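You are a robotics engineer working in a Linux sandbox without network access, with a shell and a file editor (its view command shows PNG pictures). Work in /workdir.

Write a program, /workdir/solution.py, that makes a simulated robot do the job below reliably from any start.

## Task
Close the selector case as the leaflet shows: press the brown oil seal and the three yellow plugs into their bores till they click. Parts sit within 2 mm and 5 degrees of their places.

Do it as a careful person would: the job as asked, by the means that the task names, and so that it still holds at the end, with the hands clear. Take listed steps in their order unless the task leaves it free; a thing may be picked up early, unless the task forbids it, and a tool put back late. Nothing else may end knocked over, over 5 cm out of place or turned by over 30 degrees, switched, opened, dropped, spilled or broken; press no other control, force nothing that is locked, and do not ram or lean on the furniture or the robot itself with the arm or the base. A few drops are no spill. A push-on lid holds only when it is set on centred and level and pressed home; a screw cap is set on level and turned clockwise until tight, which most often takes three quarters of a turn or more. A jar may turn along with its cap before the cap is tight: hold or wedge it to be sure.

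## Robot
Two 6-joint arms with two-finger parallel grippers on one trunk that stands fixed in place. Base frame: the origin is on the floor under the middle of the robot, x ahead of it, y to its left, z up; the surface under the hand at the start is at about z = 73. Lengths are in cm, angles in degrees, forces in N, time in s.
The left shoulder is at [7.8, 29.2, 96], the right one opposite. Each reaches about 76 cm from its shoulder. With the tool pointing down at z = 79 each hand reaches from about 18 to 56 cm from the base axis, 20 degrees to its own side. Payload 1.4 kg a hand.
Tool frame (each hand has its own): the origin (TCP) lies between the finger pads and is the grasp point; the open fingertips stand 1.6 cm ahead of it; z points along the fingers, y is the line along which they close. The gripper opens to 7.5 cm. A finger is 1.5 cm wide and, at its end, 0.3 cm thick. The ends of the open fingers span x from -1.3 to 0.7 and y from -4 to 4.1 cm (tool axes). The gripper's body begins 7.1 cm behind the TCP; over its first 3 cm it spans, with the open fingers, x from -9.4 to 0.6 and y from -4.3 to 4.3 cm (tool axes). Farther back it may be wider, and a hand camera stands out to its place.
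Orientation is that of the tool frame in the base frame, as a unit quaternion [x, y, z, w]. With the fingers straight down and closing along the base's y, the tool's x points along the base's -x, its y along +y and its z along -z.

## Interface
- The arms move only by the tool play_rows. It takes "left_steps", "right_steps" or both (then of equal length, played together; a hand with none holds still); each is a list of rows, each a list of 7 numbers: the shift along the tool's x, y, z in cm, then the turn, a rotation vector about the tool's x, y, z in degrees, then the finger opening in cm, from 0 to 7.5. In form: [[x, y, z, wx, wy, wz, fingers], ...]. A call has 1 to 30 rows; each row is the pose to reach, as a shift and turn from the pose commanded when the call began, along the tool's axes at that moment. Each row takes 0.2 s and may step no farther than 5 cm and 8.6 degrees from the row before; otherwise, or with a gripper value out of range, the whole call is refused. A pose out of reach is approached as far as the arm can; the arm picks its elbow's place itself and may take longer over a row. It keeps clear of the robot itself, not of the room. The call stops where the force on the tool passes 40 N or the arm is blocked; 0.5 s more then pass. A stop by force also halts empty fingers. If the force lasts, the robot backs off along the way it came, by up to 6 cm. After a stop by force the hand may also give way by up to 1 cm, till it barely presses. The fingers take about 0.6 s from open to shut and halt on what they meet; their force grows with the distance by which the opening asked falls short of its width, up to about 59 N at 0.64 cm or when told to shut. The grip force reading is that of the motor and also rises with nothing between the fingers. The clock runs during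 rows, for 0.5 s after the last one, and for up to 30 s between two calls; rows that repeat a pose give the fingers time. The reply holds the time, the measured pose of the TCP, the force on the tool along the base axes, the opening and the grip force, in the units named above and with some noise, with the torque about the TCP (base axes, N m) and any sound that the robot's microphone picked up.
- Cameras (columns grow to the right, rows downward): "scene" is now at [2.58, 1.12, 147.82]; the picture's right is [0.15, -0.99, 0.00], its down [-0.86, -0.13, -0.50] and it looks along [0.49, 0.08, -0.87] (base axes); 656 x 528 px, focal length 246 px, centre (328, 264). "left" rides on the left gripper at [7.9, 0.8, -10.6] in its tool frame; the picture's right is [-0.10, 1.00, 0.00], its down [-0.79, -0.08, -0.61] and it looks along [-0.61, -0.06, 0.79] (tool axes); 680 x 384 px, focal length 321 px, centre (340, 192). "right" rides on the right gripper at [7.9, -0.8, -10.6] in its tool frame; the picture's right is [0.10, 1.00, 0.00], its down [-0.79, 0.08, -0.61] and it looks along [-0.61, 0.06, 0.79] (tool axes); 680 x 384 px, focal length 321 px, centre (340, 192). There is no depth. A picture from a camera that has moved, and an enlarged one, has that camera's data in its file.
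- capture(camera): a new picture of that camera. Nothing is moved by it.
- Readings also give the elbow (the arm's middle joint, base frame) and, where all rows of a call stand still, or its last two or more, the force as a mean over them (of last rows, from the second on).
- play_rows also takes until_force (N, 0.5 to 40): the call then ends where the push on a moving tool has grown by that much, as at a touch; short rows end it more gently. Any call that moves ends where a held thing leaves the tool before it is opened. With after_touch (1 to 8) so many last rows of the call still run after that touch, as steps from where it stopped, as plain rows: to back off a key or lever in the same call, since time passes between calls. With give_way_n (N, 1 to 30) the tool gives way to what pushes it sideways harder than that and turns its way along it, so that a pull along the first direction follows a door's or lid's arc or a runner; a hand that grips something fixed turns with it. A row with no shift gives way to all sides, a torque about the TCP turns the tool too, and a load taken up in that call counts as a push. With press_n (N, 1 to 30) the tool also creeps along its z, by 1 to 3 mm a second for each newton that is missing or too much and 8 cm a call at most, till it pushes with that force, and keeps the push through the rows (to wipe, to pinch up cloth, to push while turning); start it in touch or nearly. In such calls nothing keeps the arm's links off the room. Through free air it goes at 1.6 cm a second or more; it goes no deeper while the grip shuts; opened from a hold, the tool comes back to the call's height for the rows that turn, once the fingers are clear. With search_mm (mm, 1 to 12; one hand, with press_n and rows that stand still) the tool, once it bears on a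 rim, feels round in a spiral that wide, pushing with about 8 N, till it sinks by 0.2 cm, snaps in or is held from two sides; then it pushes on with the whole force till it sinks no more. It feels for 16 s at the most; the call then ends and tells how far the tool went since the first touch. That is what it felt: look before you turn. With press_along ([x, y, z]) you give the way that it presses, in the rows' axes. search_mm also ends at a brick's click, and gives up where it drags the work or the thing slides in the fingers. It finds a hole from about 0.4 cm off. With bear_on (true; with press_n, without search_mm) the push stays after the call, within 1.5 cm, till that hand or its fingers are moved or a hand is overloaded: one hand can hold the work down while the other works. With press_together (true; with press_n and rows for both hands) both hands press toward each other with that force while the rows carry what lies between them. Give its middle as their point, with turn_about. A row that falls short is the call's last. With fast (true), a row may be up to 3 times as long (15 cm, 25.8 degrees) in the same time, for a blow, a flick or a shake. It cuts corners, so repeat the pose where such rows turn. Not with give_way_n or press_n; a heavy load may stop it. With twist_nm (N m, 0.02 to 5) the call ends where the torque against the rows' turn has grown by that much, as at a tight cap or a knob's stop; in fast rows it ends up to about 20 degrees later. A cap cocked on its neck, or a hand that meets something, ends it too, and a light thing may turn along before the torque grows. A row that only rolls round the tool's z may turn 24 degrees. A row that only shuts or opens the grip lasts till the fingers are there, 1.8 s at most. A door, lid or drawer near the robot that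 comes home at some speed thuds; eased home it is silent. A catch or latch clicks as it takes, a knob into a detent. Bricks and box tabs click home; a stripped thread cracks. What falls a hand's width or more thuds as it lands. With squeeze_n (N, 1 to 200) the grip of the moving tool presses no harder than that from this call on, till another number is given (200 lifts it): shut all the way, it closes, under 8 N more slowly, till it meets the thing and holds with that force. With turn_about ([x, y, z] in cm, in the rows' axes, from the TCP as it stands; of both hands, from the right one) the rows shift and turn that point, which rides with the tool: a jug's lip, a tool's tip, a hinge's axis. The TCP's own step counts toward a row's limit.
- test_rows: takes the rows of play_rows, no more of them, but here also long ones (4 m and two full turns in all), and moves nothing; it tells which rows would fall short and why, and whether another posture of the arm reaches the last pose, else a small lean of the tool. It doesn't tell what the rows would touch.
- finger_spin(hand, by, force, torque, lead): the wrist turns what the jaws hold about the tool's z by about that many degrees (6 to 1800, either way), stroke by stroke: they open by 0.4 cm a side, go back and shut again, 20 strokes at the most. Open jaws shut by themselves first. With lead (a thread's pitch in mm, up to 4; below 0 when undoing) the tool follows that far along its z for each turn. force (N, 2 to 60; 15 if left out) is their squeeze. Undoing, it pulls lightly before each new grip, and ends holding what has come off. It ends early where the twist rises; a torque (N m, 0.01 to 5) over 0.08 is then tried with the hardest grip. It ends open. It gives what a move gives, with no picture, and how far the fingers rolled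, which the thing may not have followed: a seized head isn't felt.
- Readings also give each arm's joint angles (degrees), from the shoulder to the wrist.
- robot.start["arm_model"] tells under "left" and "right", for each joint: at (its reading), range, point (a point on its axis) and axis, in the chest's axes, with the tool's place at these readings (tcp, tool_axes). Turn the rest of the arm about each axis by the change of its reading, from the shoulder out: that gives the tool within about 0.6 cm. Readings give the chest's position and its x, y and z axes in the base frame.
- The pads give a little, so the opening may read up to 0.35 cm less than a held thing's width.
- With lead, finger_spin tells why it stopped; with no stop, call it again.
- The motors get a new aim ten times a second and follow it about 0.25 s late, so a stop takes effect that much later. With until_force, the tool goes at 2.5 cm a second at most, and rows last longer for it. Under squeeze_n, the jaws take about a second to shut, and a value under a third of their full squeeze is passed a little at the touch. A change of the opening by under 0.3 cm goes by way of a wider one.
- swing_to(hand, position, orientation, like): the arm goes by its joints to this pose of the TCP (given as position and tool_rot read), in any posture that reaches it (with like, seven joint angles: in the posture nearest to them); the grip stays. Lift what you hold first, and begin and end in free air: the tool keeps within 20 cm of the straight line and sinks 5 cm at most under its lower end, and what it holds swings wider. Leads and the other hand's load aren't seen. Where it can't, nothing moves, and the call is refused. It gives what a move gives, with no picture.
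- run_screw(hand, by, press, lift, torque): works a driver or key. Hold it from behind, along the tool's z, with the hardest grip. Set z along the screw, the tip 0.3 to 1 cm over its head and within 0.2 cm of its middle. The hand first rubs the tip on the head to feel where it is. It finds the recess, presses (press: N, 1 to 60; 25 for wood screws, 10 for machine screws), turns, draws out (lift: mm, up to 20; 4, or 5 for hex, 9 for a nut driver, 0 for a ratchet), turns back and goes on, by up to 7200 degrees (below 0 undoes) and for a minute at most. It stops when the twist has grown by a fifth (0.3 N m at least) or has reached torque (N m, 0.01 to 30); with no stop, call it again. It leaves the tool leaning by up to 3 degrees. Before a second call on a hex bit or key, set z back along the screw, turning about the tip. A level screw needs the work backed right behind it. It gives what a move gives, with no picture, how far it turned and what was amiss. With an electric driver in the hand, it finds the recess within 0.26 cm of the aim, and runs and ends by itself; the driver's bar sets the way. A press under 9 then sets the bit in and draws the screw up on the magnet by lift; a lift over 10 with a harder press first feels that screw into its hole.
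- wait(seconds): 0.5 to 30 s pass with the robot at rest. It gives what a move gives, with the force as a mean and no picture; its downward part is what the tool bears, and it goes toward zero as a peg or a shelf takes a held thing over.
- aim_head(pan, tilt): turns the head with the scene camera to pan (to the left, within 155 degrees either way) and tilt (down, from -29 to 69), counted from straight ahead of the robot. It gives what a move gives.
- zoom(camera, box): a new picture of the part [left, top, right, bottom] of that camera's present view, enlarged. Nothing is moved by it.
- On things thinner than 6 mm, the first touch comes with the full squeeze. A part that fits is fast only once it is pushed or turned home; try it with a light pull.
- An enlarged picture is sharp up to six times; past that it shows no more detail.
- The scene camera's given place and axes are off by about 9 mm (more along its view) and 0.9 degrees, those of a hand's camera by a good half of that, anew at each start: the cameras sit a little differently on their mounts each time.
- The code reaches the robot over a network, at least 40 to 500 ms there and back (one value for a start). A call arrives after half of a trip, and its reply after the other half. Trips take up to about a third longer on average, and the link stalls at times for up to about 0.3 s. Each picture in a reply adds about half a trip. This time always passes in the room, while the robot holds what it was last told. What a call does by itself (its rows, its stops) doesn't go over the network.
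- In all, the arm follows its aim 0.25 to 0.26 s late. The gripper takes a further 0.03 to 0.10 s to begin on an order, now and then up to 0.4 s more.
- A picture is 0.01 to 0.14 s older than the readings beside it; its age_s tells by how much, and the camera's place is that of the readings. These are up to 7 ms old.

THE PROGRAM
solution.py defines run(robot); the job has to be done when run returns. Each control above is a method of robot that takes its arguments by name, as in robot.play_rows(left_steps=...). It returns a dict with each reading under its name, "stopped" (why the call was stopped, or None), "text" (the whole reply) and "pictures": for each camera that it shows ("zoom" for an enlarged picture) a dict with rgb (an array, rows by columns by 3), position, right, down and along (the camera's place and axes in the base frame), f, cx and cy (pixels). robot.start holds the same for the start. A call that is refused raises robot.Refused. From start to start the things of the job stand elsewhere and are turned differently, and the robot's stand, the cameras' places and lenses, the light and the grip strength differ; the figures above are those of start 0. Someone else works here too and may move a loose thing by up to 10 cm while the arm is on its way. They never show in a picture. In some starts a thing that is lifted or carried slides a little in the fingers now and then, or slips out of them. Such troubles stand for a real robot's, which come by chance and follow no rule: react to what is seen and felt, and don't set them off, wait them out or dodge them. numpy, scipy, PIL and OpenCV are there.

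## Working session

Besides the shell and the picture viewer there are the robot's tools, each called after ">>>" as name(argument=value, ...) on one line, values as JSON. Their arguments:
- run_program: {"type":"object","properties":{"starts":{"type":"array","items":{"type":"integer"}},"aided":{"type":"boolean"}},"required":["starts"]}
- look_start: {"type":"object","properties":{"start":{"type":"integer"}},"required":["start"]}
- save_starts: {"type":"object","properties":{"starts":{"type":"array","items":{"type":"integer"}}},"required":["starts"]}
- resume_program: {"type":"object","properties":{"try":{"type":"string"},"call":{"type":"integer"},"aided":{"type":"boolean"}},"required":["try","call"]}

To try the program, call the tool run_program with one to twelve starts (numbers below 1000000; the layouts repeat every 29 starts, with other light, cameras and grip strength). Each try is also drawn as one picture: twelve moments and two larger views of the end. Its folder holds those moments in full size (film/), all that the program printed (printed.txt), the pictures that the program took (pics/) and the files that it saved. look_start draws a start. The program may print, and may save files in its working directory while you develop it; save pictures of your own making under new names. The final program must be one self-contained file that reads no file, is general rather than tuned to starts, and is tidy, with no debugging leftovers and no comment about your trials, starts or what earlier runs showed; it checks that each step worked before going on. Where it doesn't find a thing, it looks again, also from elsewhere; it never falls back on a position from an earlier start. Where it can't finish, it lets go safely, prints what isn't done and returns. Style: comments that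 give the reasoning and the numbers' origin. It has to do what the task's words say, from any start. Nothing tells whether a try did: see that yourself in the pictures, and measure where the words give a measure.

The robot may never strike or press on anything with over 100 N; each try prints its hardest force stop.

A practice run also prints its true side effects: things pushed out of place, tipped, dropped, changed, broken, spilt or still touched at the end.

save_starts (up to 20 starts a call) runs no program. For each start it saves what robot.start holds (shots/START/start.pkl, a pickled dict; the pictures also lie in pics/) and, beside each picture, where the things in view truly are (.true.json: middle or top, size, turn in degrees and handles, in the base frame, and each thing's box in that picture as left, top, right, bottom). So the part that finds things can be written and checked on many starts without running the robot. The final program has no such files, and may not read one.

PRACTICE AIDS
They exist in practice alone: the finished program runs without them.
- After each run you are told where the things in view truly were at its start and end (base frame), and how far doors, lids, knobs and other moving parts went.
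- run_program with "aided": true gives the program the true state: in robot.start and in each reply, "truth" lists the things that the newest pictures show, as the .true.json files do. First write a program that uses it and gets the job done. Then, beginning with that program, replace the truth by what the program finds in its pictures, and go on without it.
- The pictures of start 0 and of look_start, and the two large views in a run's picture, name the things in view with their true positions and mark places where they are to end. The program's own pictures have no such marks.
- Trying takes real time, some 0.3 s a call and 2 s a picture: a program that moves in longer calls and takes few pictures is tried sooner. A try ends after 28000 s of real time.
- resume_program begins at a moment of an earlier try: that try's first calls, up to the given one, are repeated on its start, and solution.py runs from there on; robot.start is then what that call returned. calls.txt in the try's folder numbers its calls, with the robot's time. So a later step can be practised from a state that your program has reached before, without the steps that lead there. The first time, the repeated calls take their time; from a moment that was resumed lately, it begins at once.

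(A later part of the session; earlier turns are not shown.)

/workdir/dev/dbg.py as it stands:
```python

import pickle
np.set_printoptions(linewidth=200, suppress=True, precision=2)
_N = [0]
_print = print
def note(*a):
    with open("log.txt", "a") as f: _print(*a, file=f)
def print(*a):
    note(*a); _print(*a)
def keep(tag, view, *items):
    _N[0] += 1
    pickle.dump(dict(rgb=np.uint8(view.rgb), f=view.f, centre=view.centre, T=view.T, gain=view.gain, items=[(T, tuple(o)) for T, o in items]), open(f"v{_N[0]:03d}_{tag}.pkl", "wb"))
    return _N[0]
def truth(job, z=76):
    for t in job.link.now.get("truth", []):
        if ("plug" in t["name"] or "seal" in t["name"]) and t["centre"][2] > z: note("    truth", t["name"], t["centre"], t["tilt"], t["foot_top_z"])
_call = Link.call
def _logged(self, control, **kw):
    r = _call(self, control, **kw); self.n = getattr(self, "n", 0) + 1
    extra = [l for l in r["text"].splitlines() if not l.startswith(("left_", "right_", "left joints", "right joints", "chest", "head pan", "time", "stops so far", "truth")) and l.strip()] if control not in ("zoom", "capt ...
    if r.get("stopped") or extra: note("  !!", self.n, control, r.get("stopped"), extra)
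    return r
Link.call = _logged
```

View /workdir/runs/036_start177/film.png

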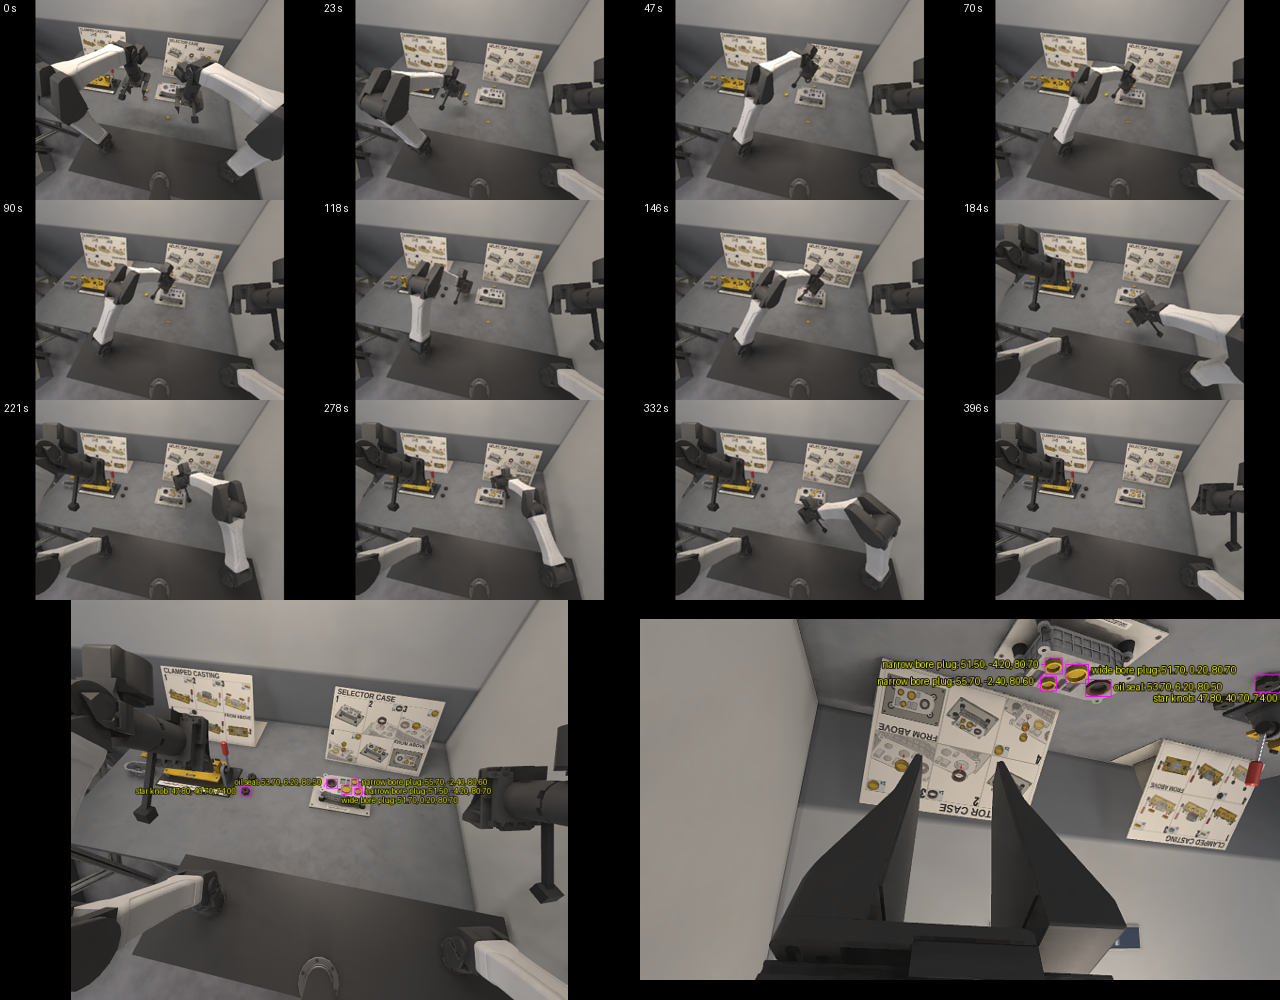

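```bash
cd /workdir; cat dev/mk.sh; dev/mk.sh final; wc -l solution.py; sed -n 1,420p solution.py
```

```text
#!/bin/bash
# dev build: with debug lines; "mk.sh final": without
cd /workdir
if [ "$1" = final ]; then cat src/[a-z]_*.py | grep -v '#DBG' > solution.py; else cat src/[a-z]_*.py dev/dbg.py $1 > solution.py; fi
python -c "import solution"
1334 solution.py
"""Close the selector case: press the oil seal, the wide plug and the two narrow plugs home, in the leaflet's order.

The parts must meet their bores to about a millimetre, but the arms' readings are off by millimetres and degrees.
So the readings only carry a hand from one look to the next, and everything is placed by what a camera shows:

1. The head finds the case, the leaflet and the loose parts. The case's pose is the frame for all that follows.
2. A hand takes the part under its own camera, measures how it holds it, and brings it over the bore. It corrects
   itself against the case's outline till part and bore are in line.
3. It presses, listens for the click, lets go and measures how deep the part sits. A part that has not clicked or
   stands proud is pushed home with the fingertips. At the end it looks at all of them once more.

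Lengths are in cm, angles in degrees, forces in N. A pose is a 4 x 4 matrix.
"""

import math
from collections import namedtuple
from functools import cache
from itertools import chain, product

import cv2
import numpy as np
from scipy.ndimage import map_coordinates
from scipy.spatial.transform import Rotation


# ======== Geometry

UP = np.array([0.0, 0.0, 1.0])


def unit(v):
    v = np.asarray(v, float)
    return v / np.linalg.norm(v, axis=-1, keepdims=True)


def rot(degrees):
    """The rotation matrix of a rotation vector."""
    return cv2.Rodrigues(np.radians(np.asarray(degrees, float)))[0]


def rotvec(R):
    return np.degrees(Rotation.from_matrix(R).as_rotvec())


def angle_between(a, b):
    return math.degrees(math.atan2(np.linalg.norm(np.cross(a, b)), a @ b))


def turn_between(a, b):
    """The shortest rotation that takes direction a to direction b."""
    axis = np.cross(a, b)
    return rot(axis / max(np.linalg.norm(axis), 1e-9) * angle_between(a, b))


def nearest_rotation(M):
    """Axes come rounded, so they are made square again."""
    u, _, vt = np.linalg.svd(np.asarray(M, float))
    return u @ vt


def pose(R, p):
    T = np.eye(4)
    T[:3, :3], T[:3, 3] = R, p
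    return T


def inv(T):
    return pose(T[:3, :3].T, -T[:3, :3].T @ T[:3, 3])


def apply(T, points):
    return np.asarray(points, float) @ T[:3, :3].T + T[:3, 3]


def shifted(T, by):
    return pose(T[:3, :3], T[:3, 3] + by)


def upright(point):
    return pose(np.eye(3), point)


def apart(A, B):
    return np.linalg.norm((A - B)[:3, 3])


def level_distance(a, b):
    return np.linalg.norm((a - b)[:2])


def at_height(eye, point, z):
    """Where the line of sight from `eye` through `point` has the height z."""
    return eye + (point - eye) * (z - eye[2]) / (point[2] - eye[2])


def levelled(T, eye, z):
    """A thing seen at T, put level and at the height z, which is known better than the camera's place."""
    return pose(turn_between(T[:3, 2], UP) @ T[:3, :3], at_height(eye, T[:3, 3], z))


def tool_axes(heading, lean):
    """The fingers lean from straight down toward `heading`, and close level."""
    return rot([0, 0, heading]) @ rot([0, -lean, 0]) @ np.diag([-1.0, 1.0, -1.0])


# ======== Fitting an outline to a picture
# There is no depth, but every thing's size is known: the pose at which its edges match the picture gives all six axes.

# Weights of red, green and blue. The coloured layers are blind to grey, and so to the shadows on table and case.
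LAYERS = {"grey": np.array([1, 1, 1]) / 3, "yellow": np.array([0.5, 0.5, -1]), "brown": np.array([2, -1, -1])}

# Points on a thing's edges, the edge's direction there, and the layer that shows the edge.
# Seen along the direction, that layer is higher on the left than on the right.
Outline = namedtuple("Outline", "points tangents layer")

# A pose in the camera's frame, and the share of the outline that lies on an edge there. Shadow and fingers hide
# some edges, so a right pose has from a half upward; clutter matches about a third at the most.
Fit = namedtuple("Fit", "T share")


class View:
    """One picture and its camera's pose T; `gain` is that camera's colour cast."""

    def __init__(self, rgb, f, centre, T, gain):
        self.rgb, self.f, self.centre, self.T, self.gain = rgb, f, np.asarray(centre, float), T, gain
        self.size = np.array(rgb.shape[1::-1])
        self.layers = {}

    @classmethod
    def of(cls, picture, gain=None):
        rgb = np.asarray(picture["rgb"], np.float32)
        if gain is None:  # table and walls are grey, so the median colour is the cast
            some = rgb[::4, ::4].reshape(-1, 3) + 1
            gain = np.median(some / some.mean(1, keepdims=True), 0)
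        axes = nearest_rotation(np.array([picture[k] for k in ("right", "down", "along")]).T)
        # The given centre counts from the picture's corner, arrays from the first pixel's middle.
        centre = picture["cx"] - 0.5, picture["cy"] - 0.5
        return cls(rgb, float(picture["f"]), centre, pose(axes, picture["position"]), gain)

    @property
    def eye(self):
        return self.T[:3, 3]

    def layer(self, name):
        if name not in self.layers:
            weights = np.float32(LAYERS[name] / self.gain)
            self.layers[name] = cv2.GaussianBlur(self.rgb @ weights, (0, 0), 0.8)  # against the grain
        return self.layers[name]

    def project(self, points):
        return self.centre + self.f * points[..., :2] / np.maximum(points[..., 2:], 0.1)

    def rays(self, pixels):
        xy = (np.asarray(pixels, float) - self.centre) / self.f
        return np.concatenate([xy, np.ones_like(xy[..., :1])], -1)

    def inside(self, pixels, border=2):
        return np.all((pixels >= border) & (pixels < self.size - 1 - border), -1)

    def squared_to(self, plane, half, px_per_cm):
        """The picture as taken from the same spot straight down on `plane`: there a flat shape looks alike anywhere."""
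        T = pose(plane[:3, :3] @ np.diag([1.0, -1.0, -1.0]), self.eye)
        middle = apply(inv(T), plane[:3, 3])
        n = int(2 * half * px_per_cm)
        f, centre = px_per_cm * middle[2], n / 2 - px_per_cm * middle[:2]
        flat = View(np.empty((n, n, 3)), f, centre, T, self.gain)
        rays = flat.rays(np.dstack(np.meshgrid(np.arange(n), np.arange(n))))
        source = np.float32(self.project(100 * rays @ T[:3, :3].T @ self.T[:3, :3]))
        flat.rgb = cv2.remap(self.rgb, source, None, cv2.INTER_LINEAR)
        return flat


def arc(x, y, z, r, count, start=0, span=360, layer="grey", way=1):
    """An arc whose inside is the higher side; with way -1, the lower."""
    a = np.radians(start + (np.arange(count) + 0.5) / count * span)
    points = np.c_[x + r * np.cos(a), y + r * np.sin(a), np.zeros(count) + z]
    return Outline(points, way * np.c_[-np.sin(a), np.cos(a), np.zeros(count)], np.full(count, layer, "U6"))


def stretch(a, b, count, layer="grey"):
    a, b = np.array(a, float), np.array(b, float)
    points = a + ((np.arange(count) + 0.5) / count)[:, None] * (b - a)
    return Outline(points, np.tile(unit(b - a), (count, 1)), np.full(count, layer, "U6"))


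def joined(pieces):
    return Outline(*(np.concatenate(column) for column in zip(*pieces)))


def only(outline, chosen):
    return Outline(*(column[chosen] for column in outline))


def drawn(view, T, outline):
    """Where the outline's points fall in the picture, and the way its layer should rise there."""
    pixels = view.project(apply(T, outline.points))
    step = view.project(apply(T, outline.points + 0.01 * outline.tangents)) - pixels
    return pixels, unit(np.c_[step[:, 1], -step[:, 0]] + 1e-12)


def silhouettes(view, solids):
    """A mask of the convex solids (corner points, camera frame), three pixels wider all round for the blur."""
    mask = np.zeros(view.size[::-1], np.uint8)
    for corners in solids:
        hull = cv2.convexHull(np.int32(np.clip(view.project(corners), -9999, 9999)))
        cv2.fillConvexPoly(mask, hull, 1)
        cv2.polylines(mask, [hull], True, 1, 6)
    return mask > 0


def covered(view, T, outline, solids):
    column, row = np.int32(np.clip(drawn(view, T, outline)[0], 0, view.size - 1)).T
    return silhouettes(view, solids)[row, column]


def painted_over(view, solids):
    """The view with these solids (base frame) in the table's grey."""
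    rgb = view.rgb.copy()
    rgb[silhouettes(view, [apply(inv(view.T), corners) for corners in solids])] = np.median(rgb) * view.gain
    return View(rgb, view.f, view.centre, view.T, view.gain)


def find_edges(view, outline, pixels, normals, reach):
    """For each point the best rise within `reach` pixels along its normal: its offset and its steepness."""
    s = np.arange(-reach - 1, reach + 1.01, 0.5)
    profile = np.zeros((len(pixels), len(s)))
    for name in set(outline.layer):
        k = outline.layer == name
        for side in (-1.5, 0, 1.5):  # three lines side by side average out the grain
            at = pixels[k] + side * normals[k, ::-1] * [-1, 1]
            at = at[:, None] + s[:, None] * normals[k, None]
            profile[k] += map_coordinates(view.layer(name), [at[..., 1], at[..., 0]], order=1, mode="nearest") / 3
    rise = (profile[:, 3:] + profile[:, 2:-1] - profile[:, 1:-2] - profile[:, :-3]) / 2
    s = (s[2:-3] + s[3:-2]) / 2
    before, here, after = rise[:, :-2], rise[:, 1:-1], rise[:, 2:]
    peak = (here >= before) & (here >= after) & (here > 0)
    merit = np.sqrt(np.where(peak, here, 0)) * np.exp(-(s / reach) ** 2)  # a faint edge near by beats a far one
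    k = np.arange(len(pixels)), merit.argmax(1)
    curve = np.minimum(before[k] - 2 * here[k] + after[k], -1e-6)
    offset = s[k[1]] + np.clip(0.25 * (before[k] - after[k]) / curve, -0.5, 0.5)  # the top of a parabola
    return offset, np.where(peak[k] & view.inside(pixels), here[k], 0)


def solve_pose(view, T, points, targets, normals, scale, prior, sigma):
    """Gauss-Newton for the pose that puts each point on its edge; points over `scale` pixels off count little.

    `sigma` tells how far (cm, degrees) it may plausibly be from the pose `prior`."""
    stiffness = (scale / np.repeat(sigma, 3)) ** 2
    for _ in range(6):
        X = apply(T, points)
        miss = np.sum((view.project(X) - targets) * normals, 1)
        slope = view.f * np.c_[normals, -np.sum(normals * X[:, :2], 1) / X[:, 2]] / X[:, 2:]
        J = np.c_[slope, np.radians(np.cross(X - T[:3, 3], slope))]
        weight = 1 / (1 + (miss / scale) ** 2)
        off = np.r_[T[:3, 3] - prior[:3, 3], rotvec(T[:3, :3] @ prior[:3, :3].T)]
        step = -np.linalg.solve(J.T * weight @ J + np.diag(stiffness), J.T @ (weight * miss) + stiffness * off)
        T = pose(rot(step[3:]) @ T[:3, :3], T[:3, 3] + step[:3])
    return T, miss


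def refine(view, T, outline, sigma, reaches=(3, 2, 2)):
    """Pull the outline onto the picture's edges, looking for them within each of `reaches` pixels in turn."""
    prior = T
    for reach in reaches:
        pixels, normals = drawn(view, T, outline)
        offset, steepness = find_edges(view, outline, pixels, normals, reach)
        ok = steepness > 1.5  # grey levels a pixel; the smoothed grain stays below that
        if ok.sum() < 20:
            return Fit(T, 0.0)
        targets = pixels + offset[:, None] * normals
        T, miss = solve_pose(view, T, outline.points[ok], targets[ok], normals[ok], max(0.4, reach / 5), prior, sigma)
    in_view = max(view.inside(pixels).sum(), 0.6 * len(pixels))  # a mere corner of a thing proves nothing
    return Fit(T, np.sum(np.abs(miss) < 0.8) / in_view)


def best(fits):
    return max(fits, key=lambda fit: fit.share)


def search(view, guesses, outline, reach, sigma, refined=3):
    """Slide the outline, drawn at each guessed pose, by up to `reach` pixels; refine the best few matches."""
    # Shrunk till the thing is some 70 pixels wide, the match forgives a few percent in shape.
    shrink = np.clip(np.ptp(drawn(view, guesses[0], outline)[0], axis=0).max() / 70, 1, 16)
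    names = sorted(set(outline.layer))
    fields = []
    for name in names:
        small = cv2.resize(view.layer(name), None, fx=1 / shrink, fy=1 / shrink, interpolation=cv2.INTER_AREA)
        slope = np.dstack([cv2.Sobel(small, cv2.CV_32F, *d, scale=1 / 8) for d in ((1, 0), (0, 1))])
        # Above 4 levels a pixel, only an edge's direction counts: the light differs from start to start.
        fields.append(cv2.GaussianBlur(slope / (np.linalg.norm(slope, axis=2, keepdims=True) + 4), (0, 0), 0.7))
    field, r = np.dstack(fields), int(reach / shrink) + 1
    matches = []
    for T in guesses:
        pixels, normals = drawn(view, T, outline)
        near = view.inside(pixels, -reach)
        if near.sum() < 20:
            continue
        cells = np.round((pixels[near] + 0.5) / shrink - 0.5).astype(int)
        low, size = cells.min(0), np.ptp(cells, axis=0) + 1
        stamp = np.zeros((size[1], size[0], field.shape[2]), np.float32)
        column = 2 * np.searchsorted(names, outline.layer[near])
        for k in (0, 1):
            np.add.at(stamp, (cells[:, 1] - low[1], cells[:, 0] - low[0], column + k), normals[near, k])
        window = cv2.warpAffine(field, np.float32([[1, 0, r - low[0]], [0, 1, r - low[1]]]), tuple(size + 2 * r))
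        _, score, _, at = cv2.minMaxLoc(cv2.matchTemplate(window, stamp, cv2.TM_CCORR))
        matches.append((score, T, pixels + (np.array(at) - r) * shrink, normals))
    fits = [Fit(guesses[0], 0.0)]
    for _, T, targets, normals in sorted(matches, key=lambda match: -match[0])[:refined]:
        middle = view.project(T[:3, 3]) + np.mean(targets - drawn(view, T, outline)[0], 0)
        T = pose(T[:3, :3], view.rays(middle) * T[2, 3])
        T, _ = solve_pose(view, T, outline.points, targets, normals, 3 * shrink, T, (10, sigma[1]))
        fits.append(refine(view, T, outline, sigma, (round(2 * shrink + 2), round(shrink + 2), 3, 2, 2)))
    return best(fits)


def variants(T, scales, rolls=(0,)):
    """The pose nearer and farther, and rolled about the line of sight; sliding in the picture covers neither."""
    return [pose(rot(unit(T[:3, 3]) * roll) @ T[:3, :3], T[:3, 3] * scale) for scale in scales for roll in rolls]


# ======== The things' shapes, as measured in enlarged pictures from several sides

TABLE_Z = 73.0  # from the task; it only sets the level of the case's frame, against which the hands correct themselves
CASE_HEIGHT = 7.5  # its top above the table
LEAFLET_LEAN = 29

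# The case's frame lies in the middle of its top, x from the seal's end to the plugs' end, y away from its label.
BORES = {"seal": (-5.093, 0.102, 2.031), "wide": (0.922, -1.899, 1.326),  # x, y and the mouth's radius
         "far": (3.53, 2.106, 0.924), "near": (5.335, -2.105, 0.924)}

# A part's frame lies in the middle of its top. `head` is the height of its full-width wall, `rim` holds the radii of
# the rings on its top, and `depth` is how much of it ends in the bore. `grip` is how far down the wall the pads reach,
# and `push` is the force for the part while it is held. A plug's head leaves 0.3 cm under the fingertips, so it is
# pushed through its catch (12 N) in one go. Of the seal only 0.6 cm stay out, and the fingertips meet the case before
# it is home; so it is only started while it is held, and gently enough not to bring them down with a jolt.
Part = namedtuple("Part", "name layer radius height head chamfer rim depth grip push")
SEAL = Part("oil seal", "brown", 2.0, 1.2, 1.08, 0.055, (1.621, 1.852), 0.6, 0.55, 11)
WIDE = Part("wide plug", "yellow", 1.7, 1.7, 1.01, 0.09, (1.477,), 0.7, 0.68, 16)
NARROW = Part("narrow plug", "yellow", 1.25, 1.7, 1.01, 0.08, (1.027,), 0.7, 0.68, 16)

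# The leaflet's order. Of the two narrow bores the far one comes first, so that no plug stands in the camera's way.
STEPS = [(SEAL, "seal"), (WIDE, "wide"), (NARROW, "far"), (NARROW, "near")]

# Corners of one finger's pad and of its back in the tool frame, with the fingers shut.
PAD = [(0.65, 0, 1.6), (-0.454, 0, 1.6), (-1.726, 0, 0.143), (-3.344, 0, -3.0)]
BACK = [(0.65, 0.314, 1.4), (0.65, 0.779, -1.041), (0.65, 2.065, -4.0)]


def case_outline():
    """The edges of the case's top, which is brighter than its holes and its sides."""
    pieces = [arc(x, y, 0, r, int(50 * r), way=-1) for x, y, r in BORES.values()]
    for x, y, start in ((-8.092, 3.722, 30), (8.146, 3.704, -60), (-8.112, -3.495, 140), (8.145, -3.913, -130)):
        pieces += [arc(x, y, 0, 0.328, 20, way=-1), arc(x, y, 0, 0.893, 25, start, 190)]  # the lugs
    for x0, x1, y0, y1 in ((-1.885, 0.129, 0.498, 3.314), (0.524, 1.833, 0.495, 3.312),
                           (5.227, 6.845, 0.085, 3.305), (-2.293, -1.083, -3.809, -1.698)):
        c = 0.36  # the pockets' round corners are left out
        pieces += [stretch((x1 - c, y0, 0), (x0 + c, y0, 0), 8), stretch((x1, y1 - c, 0), (x1, y0 + c, 0), 16),
                   stretch((x0 + c, y1, 0), (x1 - c, y1, 0), 8), stretch((x0, y0 + c, 0), (x0, y1 - c, 0), 16)]
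    pieces += [stretch((-3.3, -4.507, 0), (6.1, -4.507, 0), 50), stretch((6.1, 4.309, 0), (-3.3, 4.309, 0), 50),
               stretch((7.74, -2.5, 0), (7.74, 2.4, 0), 30), arc(-5.072, 0.1, 0, 4.218, 30, 150, 60)]
    return joined(pieces)


def leaflet_outline():
    """Lower and side edges of the leaflet, 42 cm wide, which leans back; x along its foot, y behind it."""
    up = rot([-LEAFLET_LEAN, 0, 0]) @ [0, 0, 22]
    left, right = np.array([-21.0, 0, 0]), np.array([21.0, 0, 0])
    return joined([stretch(left + up, left, 40), stretch(left, right, 100), stretch(right, right + up, 40)])


CASE, LEAFLET = case_outline(), leaflet_outline()


def facing(T):
    """The same round thing (camera frame), with its x turned toward the camera."""
    y = unit(np.cross(T[:3, 3], T[:3, 2]))
    return pose(np.c_[np.cross(y, T[:3, 2]), y, T[:3, 2]], T[:3, 3])


def part_outline(part, T, sunk=0):
    """A part's edges as they show at the pose T, which faces the camera; `sunk` cm of it are in a bore."""
    eye, R, head = inv(T)[:3, 3], part.radius, min(part.head, part.height - sunk)
    ring = arc(0, 0, 0, 1, 96, layer=part.layer)
    # The silhouette is, all round, the corner of the profile that stands out the most.
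    profile = np.array([(R - part.chamfer, 0), (R, -part.chamfer), (R, -head)])
    r, z = profile[np.argmax((profile[:, 0] - ring.points[:, :1] * eye[0]) / (eye[2] - profile[:, 1]), 1)].T
    pieces = [ring._replace(points=np.c_[ring.points[:, :2] * r[:, None], z])]
    if eye[0] > 2 * R:  # seen from aside, the wall has two straight edges, where the line of sight grazes it
        x = R * R / eye[0]
        y = math.sqrt(R * R - x * x)
        top, bottom = -0.2, 0.1 - head
        pieces += [stretch((x, y, bottom), (x, y, top), 14, part.layer),
                   stretch((x, -y, top), (x, -y, bottom), 14, part.layer)]
    pieces.append(arc(0, 0, 0, part.rim[0], 72, way=-1))  # inside the rim it is darker
    if part is SEAL:  # its rim is a grey band
        pieces += [arc(0, 0, 0, part.rim[1], 72), arc(0, 0, 0, part.rim[0], 48, layer="brown")]
    return joined(pieces)


def part_solid(part, T):
    return apply(T, np.concatenate([arc(0, 0, z, part.radius, 16).points for z in (0, -part.head)]))


def finger_outline(opening):
    """The edges of both dark fingers in the tool frame."""
    one = joined([stretch(PAD[0], PAD[1], 10), stretch(PAD[1], PAD[2], 14), stretch(PAD[2], PAD[3], 24),
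                  stretch(BACK[1], BACK[0], 20), stretch(BACK[2], BACK[1], 24),
                  stretch((0.65, 0.22, 1.54), (0.65, 0.04, 1.54), 6)])
    points = one.points + [0, opening / 2, 0]
    return joined([Outline(points * [1, s, 1], -one.tangents * [s, 1, s], one.layer) for s in (1, -1)])


def finger_solids(opening, T):
    return [apply(T, (np.array(PAD + BACK) + [0, opening / 2, 0]) * [1, s, 1]) for s in (1, -1)]


# ======== Finding the things

def find_case(view, heading):
    """The case (camera frame), turned any way, within 35 cm of the middle of the arms' reach toward `heading`."""
```

```bash
cd /workdir; sed -n 420,860p solution.py
```

```text
    """The case (camera frame), turned any way, within 35 cm of the middle of the arms' reach toward `heading`."""
    middle = rot([0, 0, heading]) @ [52, 0, TABLE_Z + CASE_HEIGHT]
    flat = view.squared_to(upright(middle), 42, 4)
    guesses = [inv(flat.T) @ pose(rot([0, 0, yaw]), middle) for yaw in range(0, 360, 6)]
    rough = search(flat, guesses, CASE, 35 * 4, (1, 1))
    return refine(view, inv(view.T) @ flat.T @ rough.T, CASE, (3, 2))


def find_leaflet(view, case):
    """The middle of the leaflet's lower edge (base frame), looked for behind the case."""
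    plane = case @ upright([0, 18, -CASE_HEIGHT])
    flat = view.squared_to(plane, 45, 3)
    guesses = [inv(flat.T) @ plane @ pose(rot([0, 0, yaw]), [x, 0, 0])
               for yaw in range(-24, 25, 3) for x in (-12, 0, 12)]
    fit = search(flat, guesses, LEAFLET, 50, (2, 1), refined=6)
    return fit._replace(T=flat.T @ fit.T)


def coloured_spots(view, case):
    """Yellow and brown spots of about a part's size within 42 cm of the case, as (layer, place on the table)."""
    plane, px_per_cm = shifted(case, [0, 0, SEAL.height - CASE_HEIGHT]), 5
    flat = view.squared_to(plane, 42, px_per_cm)
    grey = flat.layer("grey") + 10  # as a share of the brightness, a colour is the same in any light
    yellow, brown = flat.layer("yellow") / grey, flat.layer("brown") / grey
    # Bare table stays under 0.1 in `brown`; the seal is at 0.3 and more, the plugs are at 0.7.
    mask = cv2.morphologyEx(np.uint8(brown > 0.2), cv2.MORPH_CLOSE, np.ones((3, 3)))
    count, labels, stats, middles = cv2.connectedComponentsWithStats(mask)
    spots = []
    for k in range(1, count):
        if 1 < stats[k, cv2.CC_STAT_AREA] / px_per_cm ** 2 < 40:  # from a half hidden plug to two parts that touch
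            layer = "yellow" if yellow[labels == k].sum() > 0.55 * brown[labels == k].sum() else "brown"
            spots.append((layer, apply(flat.T, flat.rays(middles[k]) * (flat.T[2, 3] - plane[2, 3]))))
    return spots


def fit_part(view, part, T, doubt, tilt, sunk=0, neighbours=()):
    """A part within about `doubt` cm of the pose T (camera frame), whose axis is known to about `tilt` degrees."""
    def outline(T):  # against a neighbour of its own colour, a part has no silhouette
        edges = part_outline(part, T, sunk)
        return only(edges, (edges.layer == "grey") | ~covered(view, T, edges, neighbours))

    found = Fit(T, 0.0)
    # From a wrong tilt the fit mixes up the close edges of the rim, so other tilts are tried till it is good.
    for lean in tilt / 2 * np.array([(0, 0, 0), (0, 1, 0), (0, -1, 0), (1, 0, 0), (-1, 0, 0)]):
        start = facing(facing(T) @ pose(rot(lean), [0, 0, 0]))
        stayed = refine(view, start, outline(start), (0.5, tilt), (4, 3, 2))
        guesses = variants(start, (0.82, 0.88, 0.94, 1, 1.07, 1.14, 1.22))
        moved = search(view, guesses, part_outline(part, start, sunk), doubt * view.f / T[2, 3], (3, tilt))
        for rough in facing(stayed.T), facing(moved.T):
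            fit = refine(view, rough, outline(rough), (1, tilt))
            if apart(fit.T, T) < 1 + 2 * doubt:  # farther off, it is another part of the same kind
                found = best([found, fit])
        if found.share > 0.65:
            break
    return found


# ======== The robot

class Trouble(Exception):
    """A step did not work; the message tells what was seen or felt."""


class Stuck(Exception):
    """Trying again would not help."""


class Link:
    """The robot, its newest readings, the sounds it has heard, and each camera's colour cast."""

    def __init__(self, robot):
        self.robot, self.now = robot, dict(robot.start)
        self.clicks = 0  # a part snaps as it latches; a pop, as it comes loose again, takes that back
        self.gain = {name: View.of(picture).gain for name, picture in robot.start["pictures"].items()}

    def call(self, control, **arguments):
        try:
            reply = getattr(self.robot, control)(**arguments)
        except self.robot.Refused as refusal:
            raise Trouble(f"{control} was refused: {refusal}") from None
        self.now.update(reply)
        heard = " ".join(line for line in reply["text"].splitlines() if line.startswith("heard"))
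        self.clicks += heard.count("snap") + heard.count("click") - heard.count("pop")
        return reply

    def capture(self, camera):
        return View.of(self.call("capture", camera=camera)["pictures"][camera], self.gain[camera])

    def zoom(self, camera, size, middle, times):
        half = size / np.clip(times, 1, 6) / 2  # past six times a picture shows no more detail
        middle = np.clip(middle, half, size - half)
        box = [int(round(x)) for x in (*(middle - half), *(middle + half))]
        return View.of(self.call("zoom", camera=camera, box=box)["pictures"]["zoom"], self.gain[camera])


class Kinematics:
    """One arm's joints, from the model that the robot gives."""

    JOINTS = [0, 1, 3, 4, 5, 6]  # the model lists a seventh joint, which can't move
    ELBOW = 2

    def __init__(self, start, side):
        model = start["arm_model"][side]
        chest = pose(nearest_rotation(np.array(start["chest axes"]).T), start["chest position"])
        self.at = np.array(model["at"])[self.JOINTS]
        self.limits = np.array(model["range"])[self.JOINTS]
        self.points = apply(chest, np.array(model["point"])[self.JOINTS])
        self.axes = unit(np.array(model["axis"])[self.JOINTS] @ chest[:3, :3].T)
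        self.tool = chest @ pose(nearest_rotation(np.array(model["tool_axes"]).T), model["tcp"])

    def forward(self, q):
        """The tool's pose, and its shift and turn for a degree of each joint."""
        T, points, axes = np.eye(4), [], []
        for axis, point, angle in zip(self.axes, self.points, q - self.at):
            points.append(apply(T, point))
            axes.append(T[:3, :3] @ axis)
            R = rot(axis * angle)
            T = T @ pose(R, point - R @ point)
        T = T @ self.tool
        return T, np.c_[np.radians(np.cross(axes, T[:3, 3] - points)), axes].T

    def solve(self, goal, q):
        """The joint angles near q that reach the goal, or None."""
        weight = np.repeat([1, 1 / 3], 3)  # three degrees count as a centimetre
        for _ in range(16):
            T, J = self.forward(q)
            miss = weight * np.r_[goal[:3, 3] - T[:3, 3], rotvec(goal[:3, :3] @ T[:3, :3].T)]
            if np.linalg.norm(miss) < 0.003:
                return q
            J = weight[:, None] * J
            step = J.T @ np.linalg.solve(J @ J.T + 1e-4 * np.eye(6), miss)
            q = np.clip(q + step * min(1, 20 / np.abs(step).max()), *self.limits.T)  # short steps keep the posture
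        return None


class Arm:
    """One arm. Poses are true ones, in the frame in which the head found the case, unless they are called read."""

    # How far friction leaves each joint behind its aim, as the angle rises and as it falls: aim minus reading at rest.
    LAG = {1: np.array([0.45, 1.65, 0.75, 1.2, 1.0, 0.9]), -1: -np.array([0.45, 2.2, 1.0, 1.3, 1.0, 0.9])}
    RUN_UP = np.array([0.8, 1, 1, 1.2, 1.2, 1.2])  # more than the lag is unsure by, so that each joint does move

    def __init__(self, link, side):
        self.link, self.side = link, side
        self.kin = Kinematics(link.robot.start, side)
        self.base = self.kin.points[0]
        self.opening, self.parked, self.calibrated = 7.5, False, False
        self.held = None  # the pose in the tool of the part that it holds
        self.shift, self.twist = np.zeros(3), np.eye(3)  # true against read: in place, and as a turn of the tool
        self.command = self.read
        self.lag = dict(self.LAG)
        self.lens = View.of(link.robot.start["pictures"][side])
        self.mount = inv(self.read) @ self.lens.T  # the camera's pose in the tool

    # ---- Where it is

    def reading(self, name):
        return np.array(self.link.now[f"{self.side}_{name}"])

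    @property
    def q(self):
        """The joint angles. They come in tenths of a degree, a millimetre at the hand; the position is finer."""
        q = self.reading("joint angles")[Kinematics.JOINTS]
        T, J = self.kin.forward(q)
        return q + J[:3].T @ np.linalg.solve(J[:3] @ J[:3].T + 1e-3 * np.eye(3), self.reading("position") - T[:3, 3])

    @property
    def read(self):
        return self.kin.forward(self.q)[0]

    @property
    def T(self):
        read = self.read
        return pose(read[:3, :3] @ self.twist, read[:3, 3] + self.shift)

    def as_read(self, T):
        return pose(T[:3, :3] @ self.twist.T, T[:3, 3] - self.shift)

    def correct(self, T):
        """The hand was seen to stand at T."""
        read = self.read
        self.shift, self.twist = T[:3, 3] - read[:3, 3], read[:3, :3].T @ T[:3, :3]

    # ---- What it reaches

    def bearing(self, point):
        return math.degrees(math.atan2(point[1] - self.base[1], point[0] - self.base[0]))

    def joints_for(self, T):
        """Always the posture with the elbow up and the wrist not flipped, so that poses near each other join up."""
        return self.kin.solve(self.as_read(T), np.array([self.bearing(T[:3, 3]), 45.0, 70, 35, 90, 0]))

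    def strain(self, T):
        """0 where T is reached at ease, rising as the elbow straightens, infinite out of reach.

        The elbow is straight at 14 degrees; toward there the arm sways and a short way takes a big joint step.
        The 4 degrees from each joint's end leave room for lag and run-up."""
        q = self.joints_for(T)
        if q is None or q[Kinematics.ELBOW] < 30 or np.any(np.abs(q - self.kin.limits.T) < 4):
            return math.inf
        return max(0, 58 - q[Kinematics.ELBOW]) / 8

    def drawn_in(self, T):
        """T, brought as little nearer to the shoulder as reaching it takes; for poses in free air."""
        inward = unit((self.base - T[:3, 3]) * [1, 1, 0])
        for cm in range(25):
            if self.strain(shifted(T, cm * inward)) < 3:
                return shifted(T, cm * inward)
        raise Trouble(f"a pose is out of the {self.side} arm's reach")

    # ---- Moving

    def arrived(self, reply, command, strict=True):
        """Rows count from the pose last commanded, so that is kept track of; after an early end it is the read one."""
        why = reply["stopped"] or next((line for line in reply["text"].splitlines() if "out of reach" in line), None)
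        self.command = self.read if why else command
        if why and strict:
            raise Trouble(f"the {self.side} arm did not arrive: {why}")
        return not why

    def play(self, commands, strict=True, **options):
        """Command these read poses one after the other, in rows well under the limits of 5 cm and 8.6 degrees.

        A call that ends early is a Trouble, unless `strict` is off because the caller measures the outcome."""
        rows, last = [], self.command
        for T in commands:
            D = inv(last) @ T
            move, turn = D[:3, 3], rotvec(D[:3, :3])
            n = max(1, math.ceil(np.linalg.norm(move) / 3), math.ceil(np.linalg.norm(turn) / 6))
            rows += [last @ pose(rot(turn * k / n), move * k / n) for k in range(1, n + 1)]
            last = T
        for k in range(0, len(rows), 30):
            steps = [inv(self.command) @ T for T in rows[k:k + 30]]
            steps = [[*map(float, D[:3, 3]), *map(float, rotvec(D[:3, :3])), self.opening] for D in steps]
            reply = self.link.call("play_rows", **{f"{self.side}_steps": steps}, **options)
            if not self.arrived(reply, rows[k:k + 30][-1], strict):
                return

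    def swing(self, T):
        """Go to T by the joints. Being absolute, this also makes the command known again after a press or a stop."""
        read, q = self.as_read(T), self.joints_for(T)
        if q is None:
            raise Trouble(f"a pose is out of the {self.side} arm's reach")
        reply = self.link.call("swing_to", hand=self.side, like=np.insert(q, 2, 0).tolist(),
                               position=read[:3, 3].tolist(),
                               orientation=Rotation.from_matrix(read[:3, :3]).as_quat().tolist())
        self.parked = False
        self.arrived(reply, read)
        self.link.call("wait", seconds=0.7)  # a picture is older than its readings, so the arm must be still

    def move(self, *poses):
        """Along straight lines; friction leaves it up to 2 cm short."""
        commands = [self.as_read(T) for T in poses]
        self.play(commands + commands[-1:])

    def settle_at(self, T):
        """Come down on T to within a millimetre or two.

        Where a joint stops depends on the side it comes from. So each one backs off and comes in from a known side,
        aimed past its goal by its lag. What of this goes sideways is done 1.4 cm up, twice the depth of a grip,
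        where the fingers clear the part; the rest of the way is straight down."""
        target = self.joints_for(T)
        if target is None:
            raise Trouble(f"a pose is out of the {self.side} arm's reach")
        J = self.kin.forward(target)[1]
        sinking = np.linalg.solve(J.T @ J + 1e-4 * np.eye(6), -J[2])  # degrees for each cm down
        way = np.where(sinking < -0.1, -1, 1)
        lag, backing = (np.where(w > 0, self.lag[1], self.lag[-1]) for w in (way, -way))
        descent = way * np.maximum(way * 1.4 * sinking, 0)
        extra = way * np.maximum(self.RUN_UP - np.abs(descent), 0)
        above = target - descent
        aims = [above + backing] * 2 + [above - extra + backing] * 2
        aims += [above + lag - extra * k / 3 for k in (3, 2, 1, 0)]
        aims += [target + lag - descent * k / 6 for k in (5, 4, 3, 2, 1, 0, 0, 0)]
        self.play([self.kin.forward(aim)[0] for aim in aims])
        # The lag changes with posture and load, so it follows what is left over. The bound keeps a hand that is
        # held up by something from pushing ever harder: 2 degrees at the shoulder are some 5 N.
        for w in (1, -1):
            learned = self.lag[w] + np.where(way == w, 0.4 * (target - self.q), 0)
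            self.lag[w] = np.clip(learned, self.LAG[w] - 2, self.LAG[w] + 2)

    def rise_to(self, z):
        """Straight up, as far as the arm goes. Friction takes up about 1.5 cm of the command."""
        for _ in range(3):
            if self.T[2, 3] < z - 0.5:
                self.play([shifted(self.command, (z + 1.5 - self.T[2, 3]) * UP)] * 2, strict=False)

    def press(self, force, seconds=2.4, **options):
        """Push along the true vertical; the time does for 2 cm of free air and for the force to build up."""
        down = (self.command[:3, :3].T @ self.read[:3, :3] @ self.T[:3, :3].T @ -UP).tolist()
        self.play([self.command] * int(seconds * 5), strict=False, press_n=force, press_along=down, **options)

    def unload(self):
        """Ease a push off, or the sprung arm would jump as it comes free."""
        self.press(2, 1.6)

    def grip(self, opening):
        self.opening = float(opening)
        self.play([self.command] * 4, strict=False)

    @property
    def loaded(self):
        return self.opening == 0 and self.reading("width") > 0.5

    def holds(self, part):
        """Whether it has the part squarely by its wall; shut pads give by about 0.17 cm."""
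        return self.loaded and abs(self.reading("width") - 2 * part.radius + 0.17) < 0.3

    # ---- Its camera

    def look(self, at=None, half=None):
        """A picture; enlarged to `half` cm above and below the point `at` (camera frame)."""
        if self.q[Kinematics.ELBOW] < 38:  # stretched out, the arm sways longer
            self.link.call("wait", seconds=2)
        if at is None:
            view = self.link.capture(self.side)
        else:
            times = self.lens.size[1] / 2 / self.lens.f * at[2] / half
            view = self.link.zoom(self.side, self.lens.size, self.lens.project(at), times)
        view.T = self.T @ self.mount
        return view

    def find_own_fingers(self):
        """The camera sits some 5 mm off its given place (45 pixels at most); the open fingers tell the true one."""
        guesses = variants(inv(self.mount), (0.92, 0.96, 1, 1.04, 1.08))
        fit = search(self.look(), guesses, finger_outline(7.5), 45, (1, 0.7))
        if fit.share > 0.5:
            self.mount = inv(fit.T)
        return fit.share > 0.5


# ======== Room for the hand

def beads(*corners, radius=0.3):
    """Spheres (x, y, z, radius) strung along a line, 1.2 cm apart at most."""
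    corners = np.array(corners, float)
    pieces = [np.linspace(a, b, int(np.linalg.norm(b - a) / 1.2) + 2) for a, b in zip(corners, corners[1:])]
    return np.insert(np.concatenate(pieces), 3, radius, axis=1)


# In the tool frame: the front and back edge of a shut finger; the lower edge of the gripper's body, and the wrist.
FINGER = np.r_[beads((0.35, 0.1, 1.35), (0.35, 0.5, -1), (0.35, 1.8, -4), (0.35, 2.2, -5.9)),
               beads((-0.3, 0.1, 1.35), (-1.5, 0.3, 0.1), (-3.1, 0.8, -3), (-7.5, 2.2, -5.9))]
BODY = np.r_[beads((0.3, 3.7, -7.4), (0.3, -3.7, -7.4), (-9.1, -4, -7.4), (-9.1, 4, -7.4), (0.3, 3.7, -7.4)),
             beads((-4.4, 0, -11), (-4.4, 0, -18), radius=3.3)]


def hand_spheres(arm, opening, aside=0):
    """The hand as spheres in the tool frame, with the camera, its stalk and its line of sight to the part."""
    eye, camera = arm.mount[:3, 3], apply(arm.mount, [0, 0, -1.4])  # a 2.2 cm cube behind the lens
    fingers = [(FINGER + [0, opening / 2, 0, 0]) * [1, side, 1, 1] for side in (-1, 1)]
    return np.concatenate([*fingers, BODY, [[*camera, 1.8]], beads(camera, (-1.5, 0, -12), radius=0.7),
                           beads(eye, (0, aside, 1), radius=0)])


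class Room:
    """What the hand must keep clear of, as boxes (frame, low corner, high corner)."""

    def __init__(self, case, leaflet):
        self.leaflet, table = leaflet, -CASE_HEIGHT
        self.boxes = [
            (case, (-9.2, -4.7, table), (9.0, 4.35, 0)),  # the case on its feet
            (case, (-12.6, -7.9, table), (11.5, 7.7, table + 1)),  # its plate
            # The job's share of the bench is as wide as the search for parts. Other work or a wall lies beyond.
            (case, (-99, -99, table), (-43, 99, 15)),
            (case, (43, -99, table), (99, 99, 99)),
            # The robot's own shelf and shoulders, with the 2 cm that its controller keeps from them.
            (np.eye(4), (-8, -47, 81), (18.5, 47, 88)),
            (np.eye(4), (-8, -38, 86), (14, 38, 100))]
        if leaflet is not None:
            self.boxes.append((leaflet @ pose(rot([-LEAFLET_LEAN, 0, 0]), [0, 0, 0]), (-21, 0, 0), (21, 10, 31)))

    def standing(self, eye, seen, part):
        """Where the top of a part that was seen at `seen` is: on the case, on its plate or on the table."""
        places = [at_height(eye, seen, TABLE_Z + part.height)]
        for frame, low, high in self.boxes[1::-1]:
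            top = at_height(eye, seen, frame[2, 3] + high[2] + part.height)
            local = apply(inv(frame), top)[:2]
            if np.all((low[:2] < local) & (local < high[:2])):
                places = [top] + places * (high[2] == 0)  # a look over the case may also end behind it
        return min(places, key=lambda top: np.linalg.norm(top - seen))

    def clearance(self, T, spheres, things=(), over_case=False):
        """The least gap between the hand at T and the room; `things` are parts, as (part, pose).

        A hand that works on the case's top is meant to come down to it, so then the case is left out."""
        points, radii, gaps = apply(T, spheres[:, :3]), spheres[:, 3], []
        for frame, low, high in self.boxes[int(over_case):]:
            local = apply(inv(frame), points)
            out = np.maximum(np.array(low) - local, local - high)
            gaps.append(np.linalg.norm(np.maximum(out, 0), axis=1) + np.minimum(out.max(1), 0) - radii)
        for part, W in things:
            local = points - W[:3, 3]
            out = np.c_[np.hypot(local[:, 0], local[:, 1]) - part.radius, local[:, 2]]
            gaps.append(np.linalg.norm(np.maximum(out, 0), axis=1) - radii)
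        return np.concatenate(gaps).min()


def grasp_pose(top, depth, heading, lean, aside=0):
    """The hand's pose whose pads reach `depth` below the point `top`, which lies `aside` of their middle."""
    R = tool_axes(heading, lean)
    # The pads' lowest corner is their front one when leaning forward, else their back one. The point taken lies
    # 0.2 cm inside that corner, so that the pads bear on the part's widest line.
    corner = np.array([np.interp(lean, (-10, 15), (-0.3, 0.45)), aside, 1.6])
    return pose(R, top - (depth - 0.2 * abs(math.sin(math.radians(lean)))) * UP - R @ corner)


def holding(held, top, heading):
    """The hand's pose that has the part it holds (pose `held` in the tool) upright with its top at `top`."""
    R = tool_axes(heading, math.degrees(math.atan2(-held[0, 2], -held[2, 2])))
    R = turn_between(R @ held[:3, 2], UP) @ R
    return pose(R, top - R @ held[:3, 3])


class Grasp(namedtuple("Grasp", "cost arm part W heading lean aside direct")):
    """How to take the part at W; `direct` tells whether it can go into its bore as it is then held."""

    @property
    def goal(self):
        """Square to the part as it was seen, for the arm's own idea of level is degrees off."""
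        standing = pose(turn_between(UP, self.W[:3, 2]), self.W[:3, 3])
        return standing @ grasp_pose(np.zeros(3), self.part.grip, self.heading, self.lean, self.aside)

    @property
    def opening(self):
        """A centimetre to spare on either side, and no more, so as to fit beside other things."""
        return min(7.5, 2 * (self.part.radius + abs(self.aside) + 1))


# ======== The job

class Job:
    def __init__(self, robot):
        self.link = Link(robot)
        self.arms = [Arm(self.link, side) for side in ("left", "right")]
        self.heading = robot.start["head pan, tilt"][0]  # the head starts out facing the work
        self.lens = View.of(robot.start["pictures"]["scene"])
        self.head_mount = np.eye(4)  # the head camera's true pose against its given one
        self.case = self.room = self.grasp = None
        self.loose = []  # as (part, pose)
        self.fitted = {}  # the part in each bore
```

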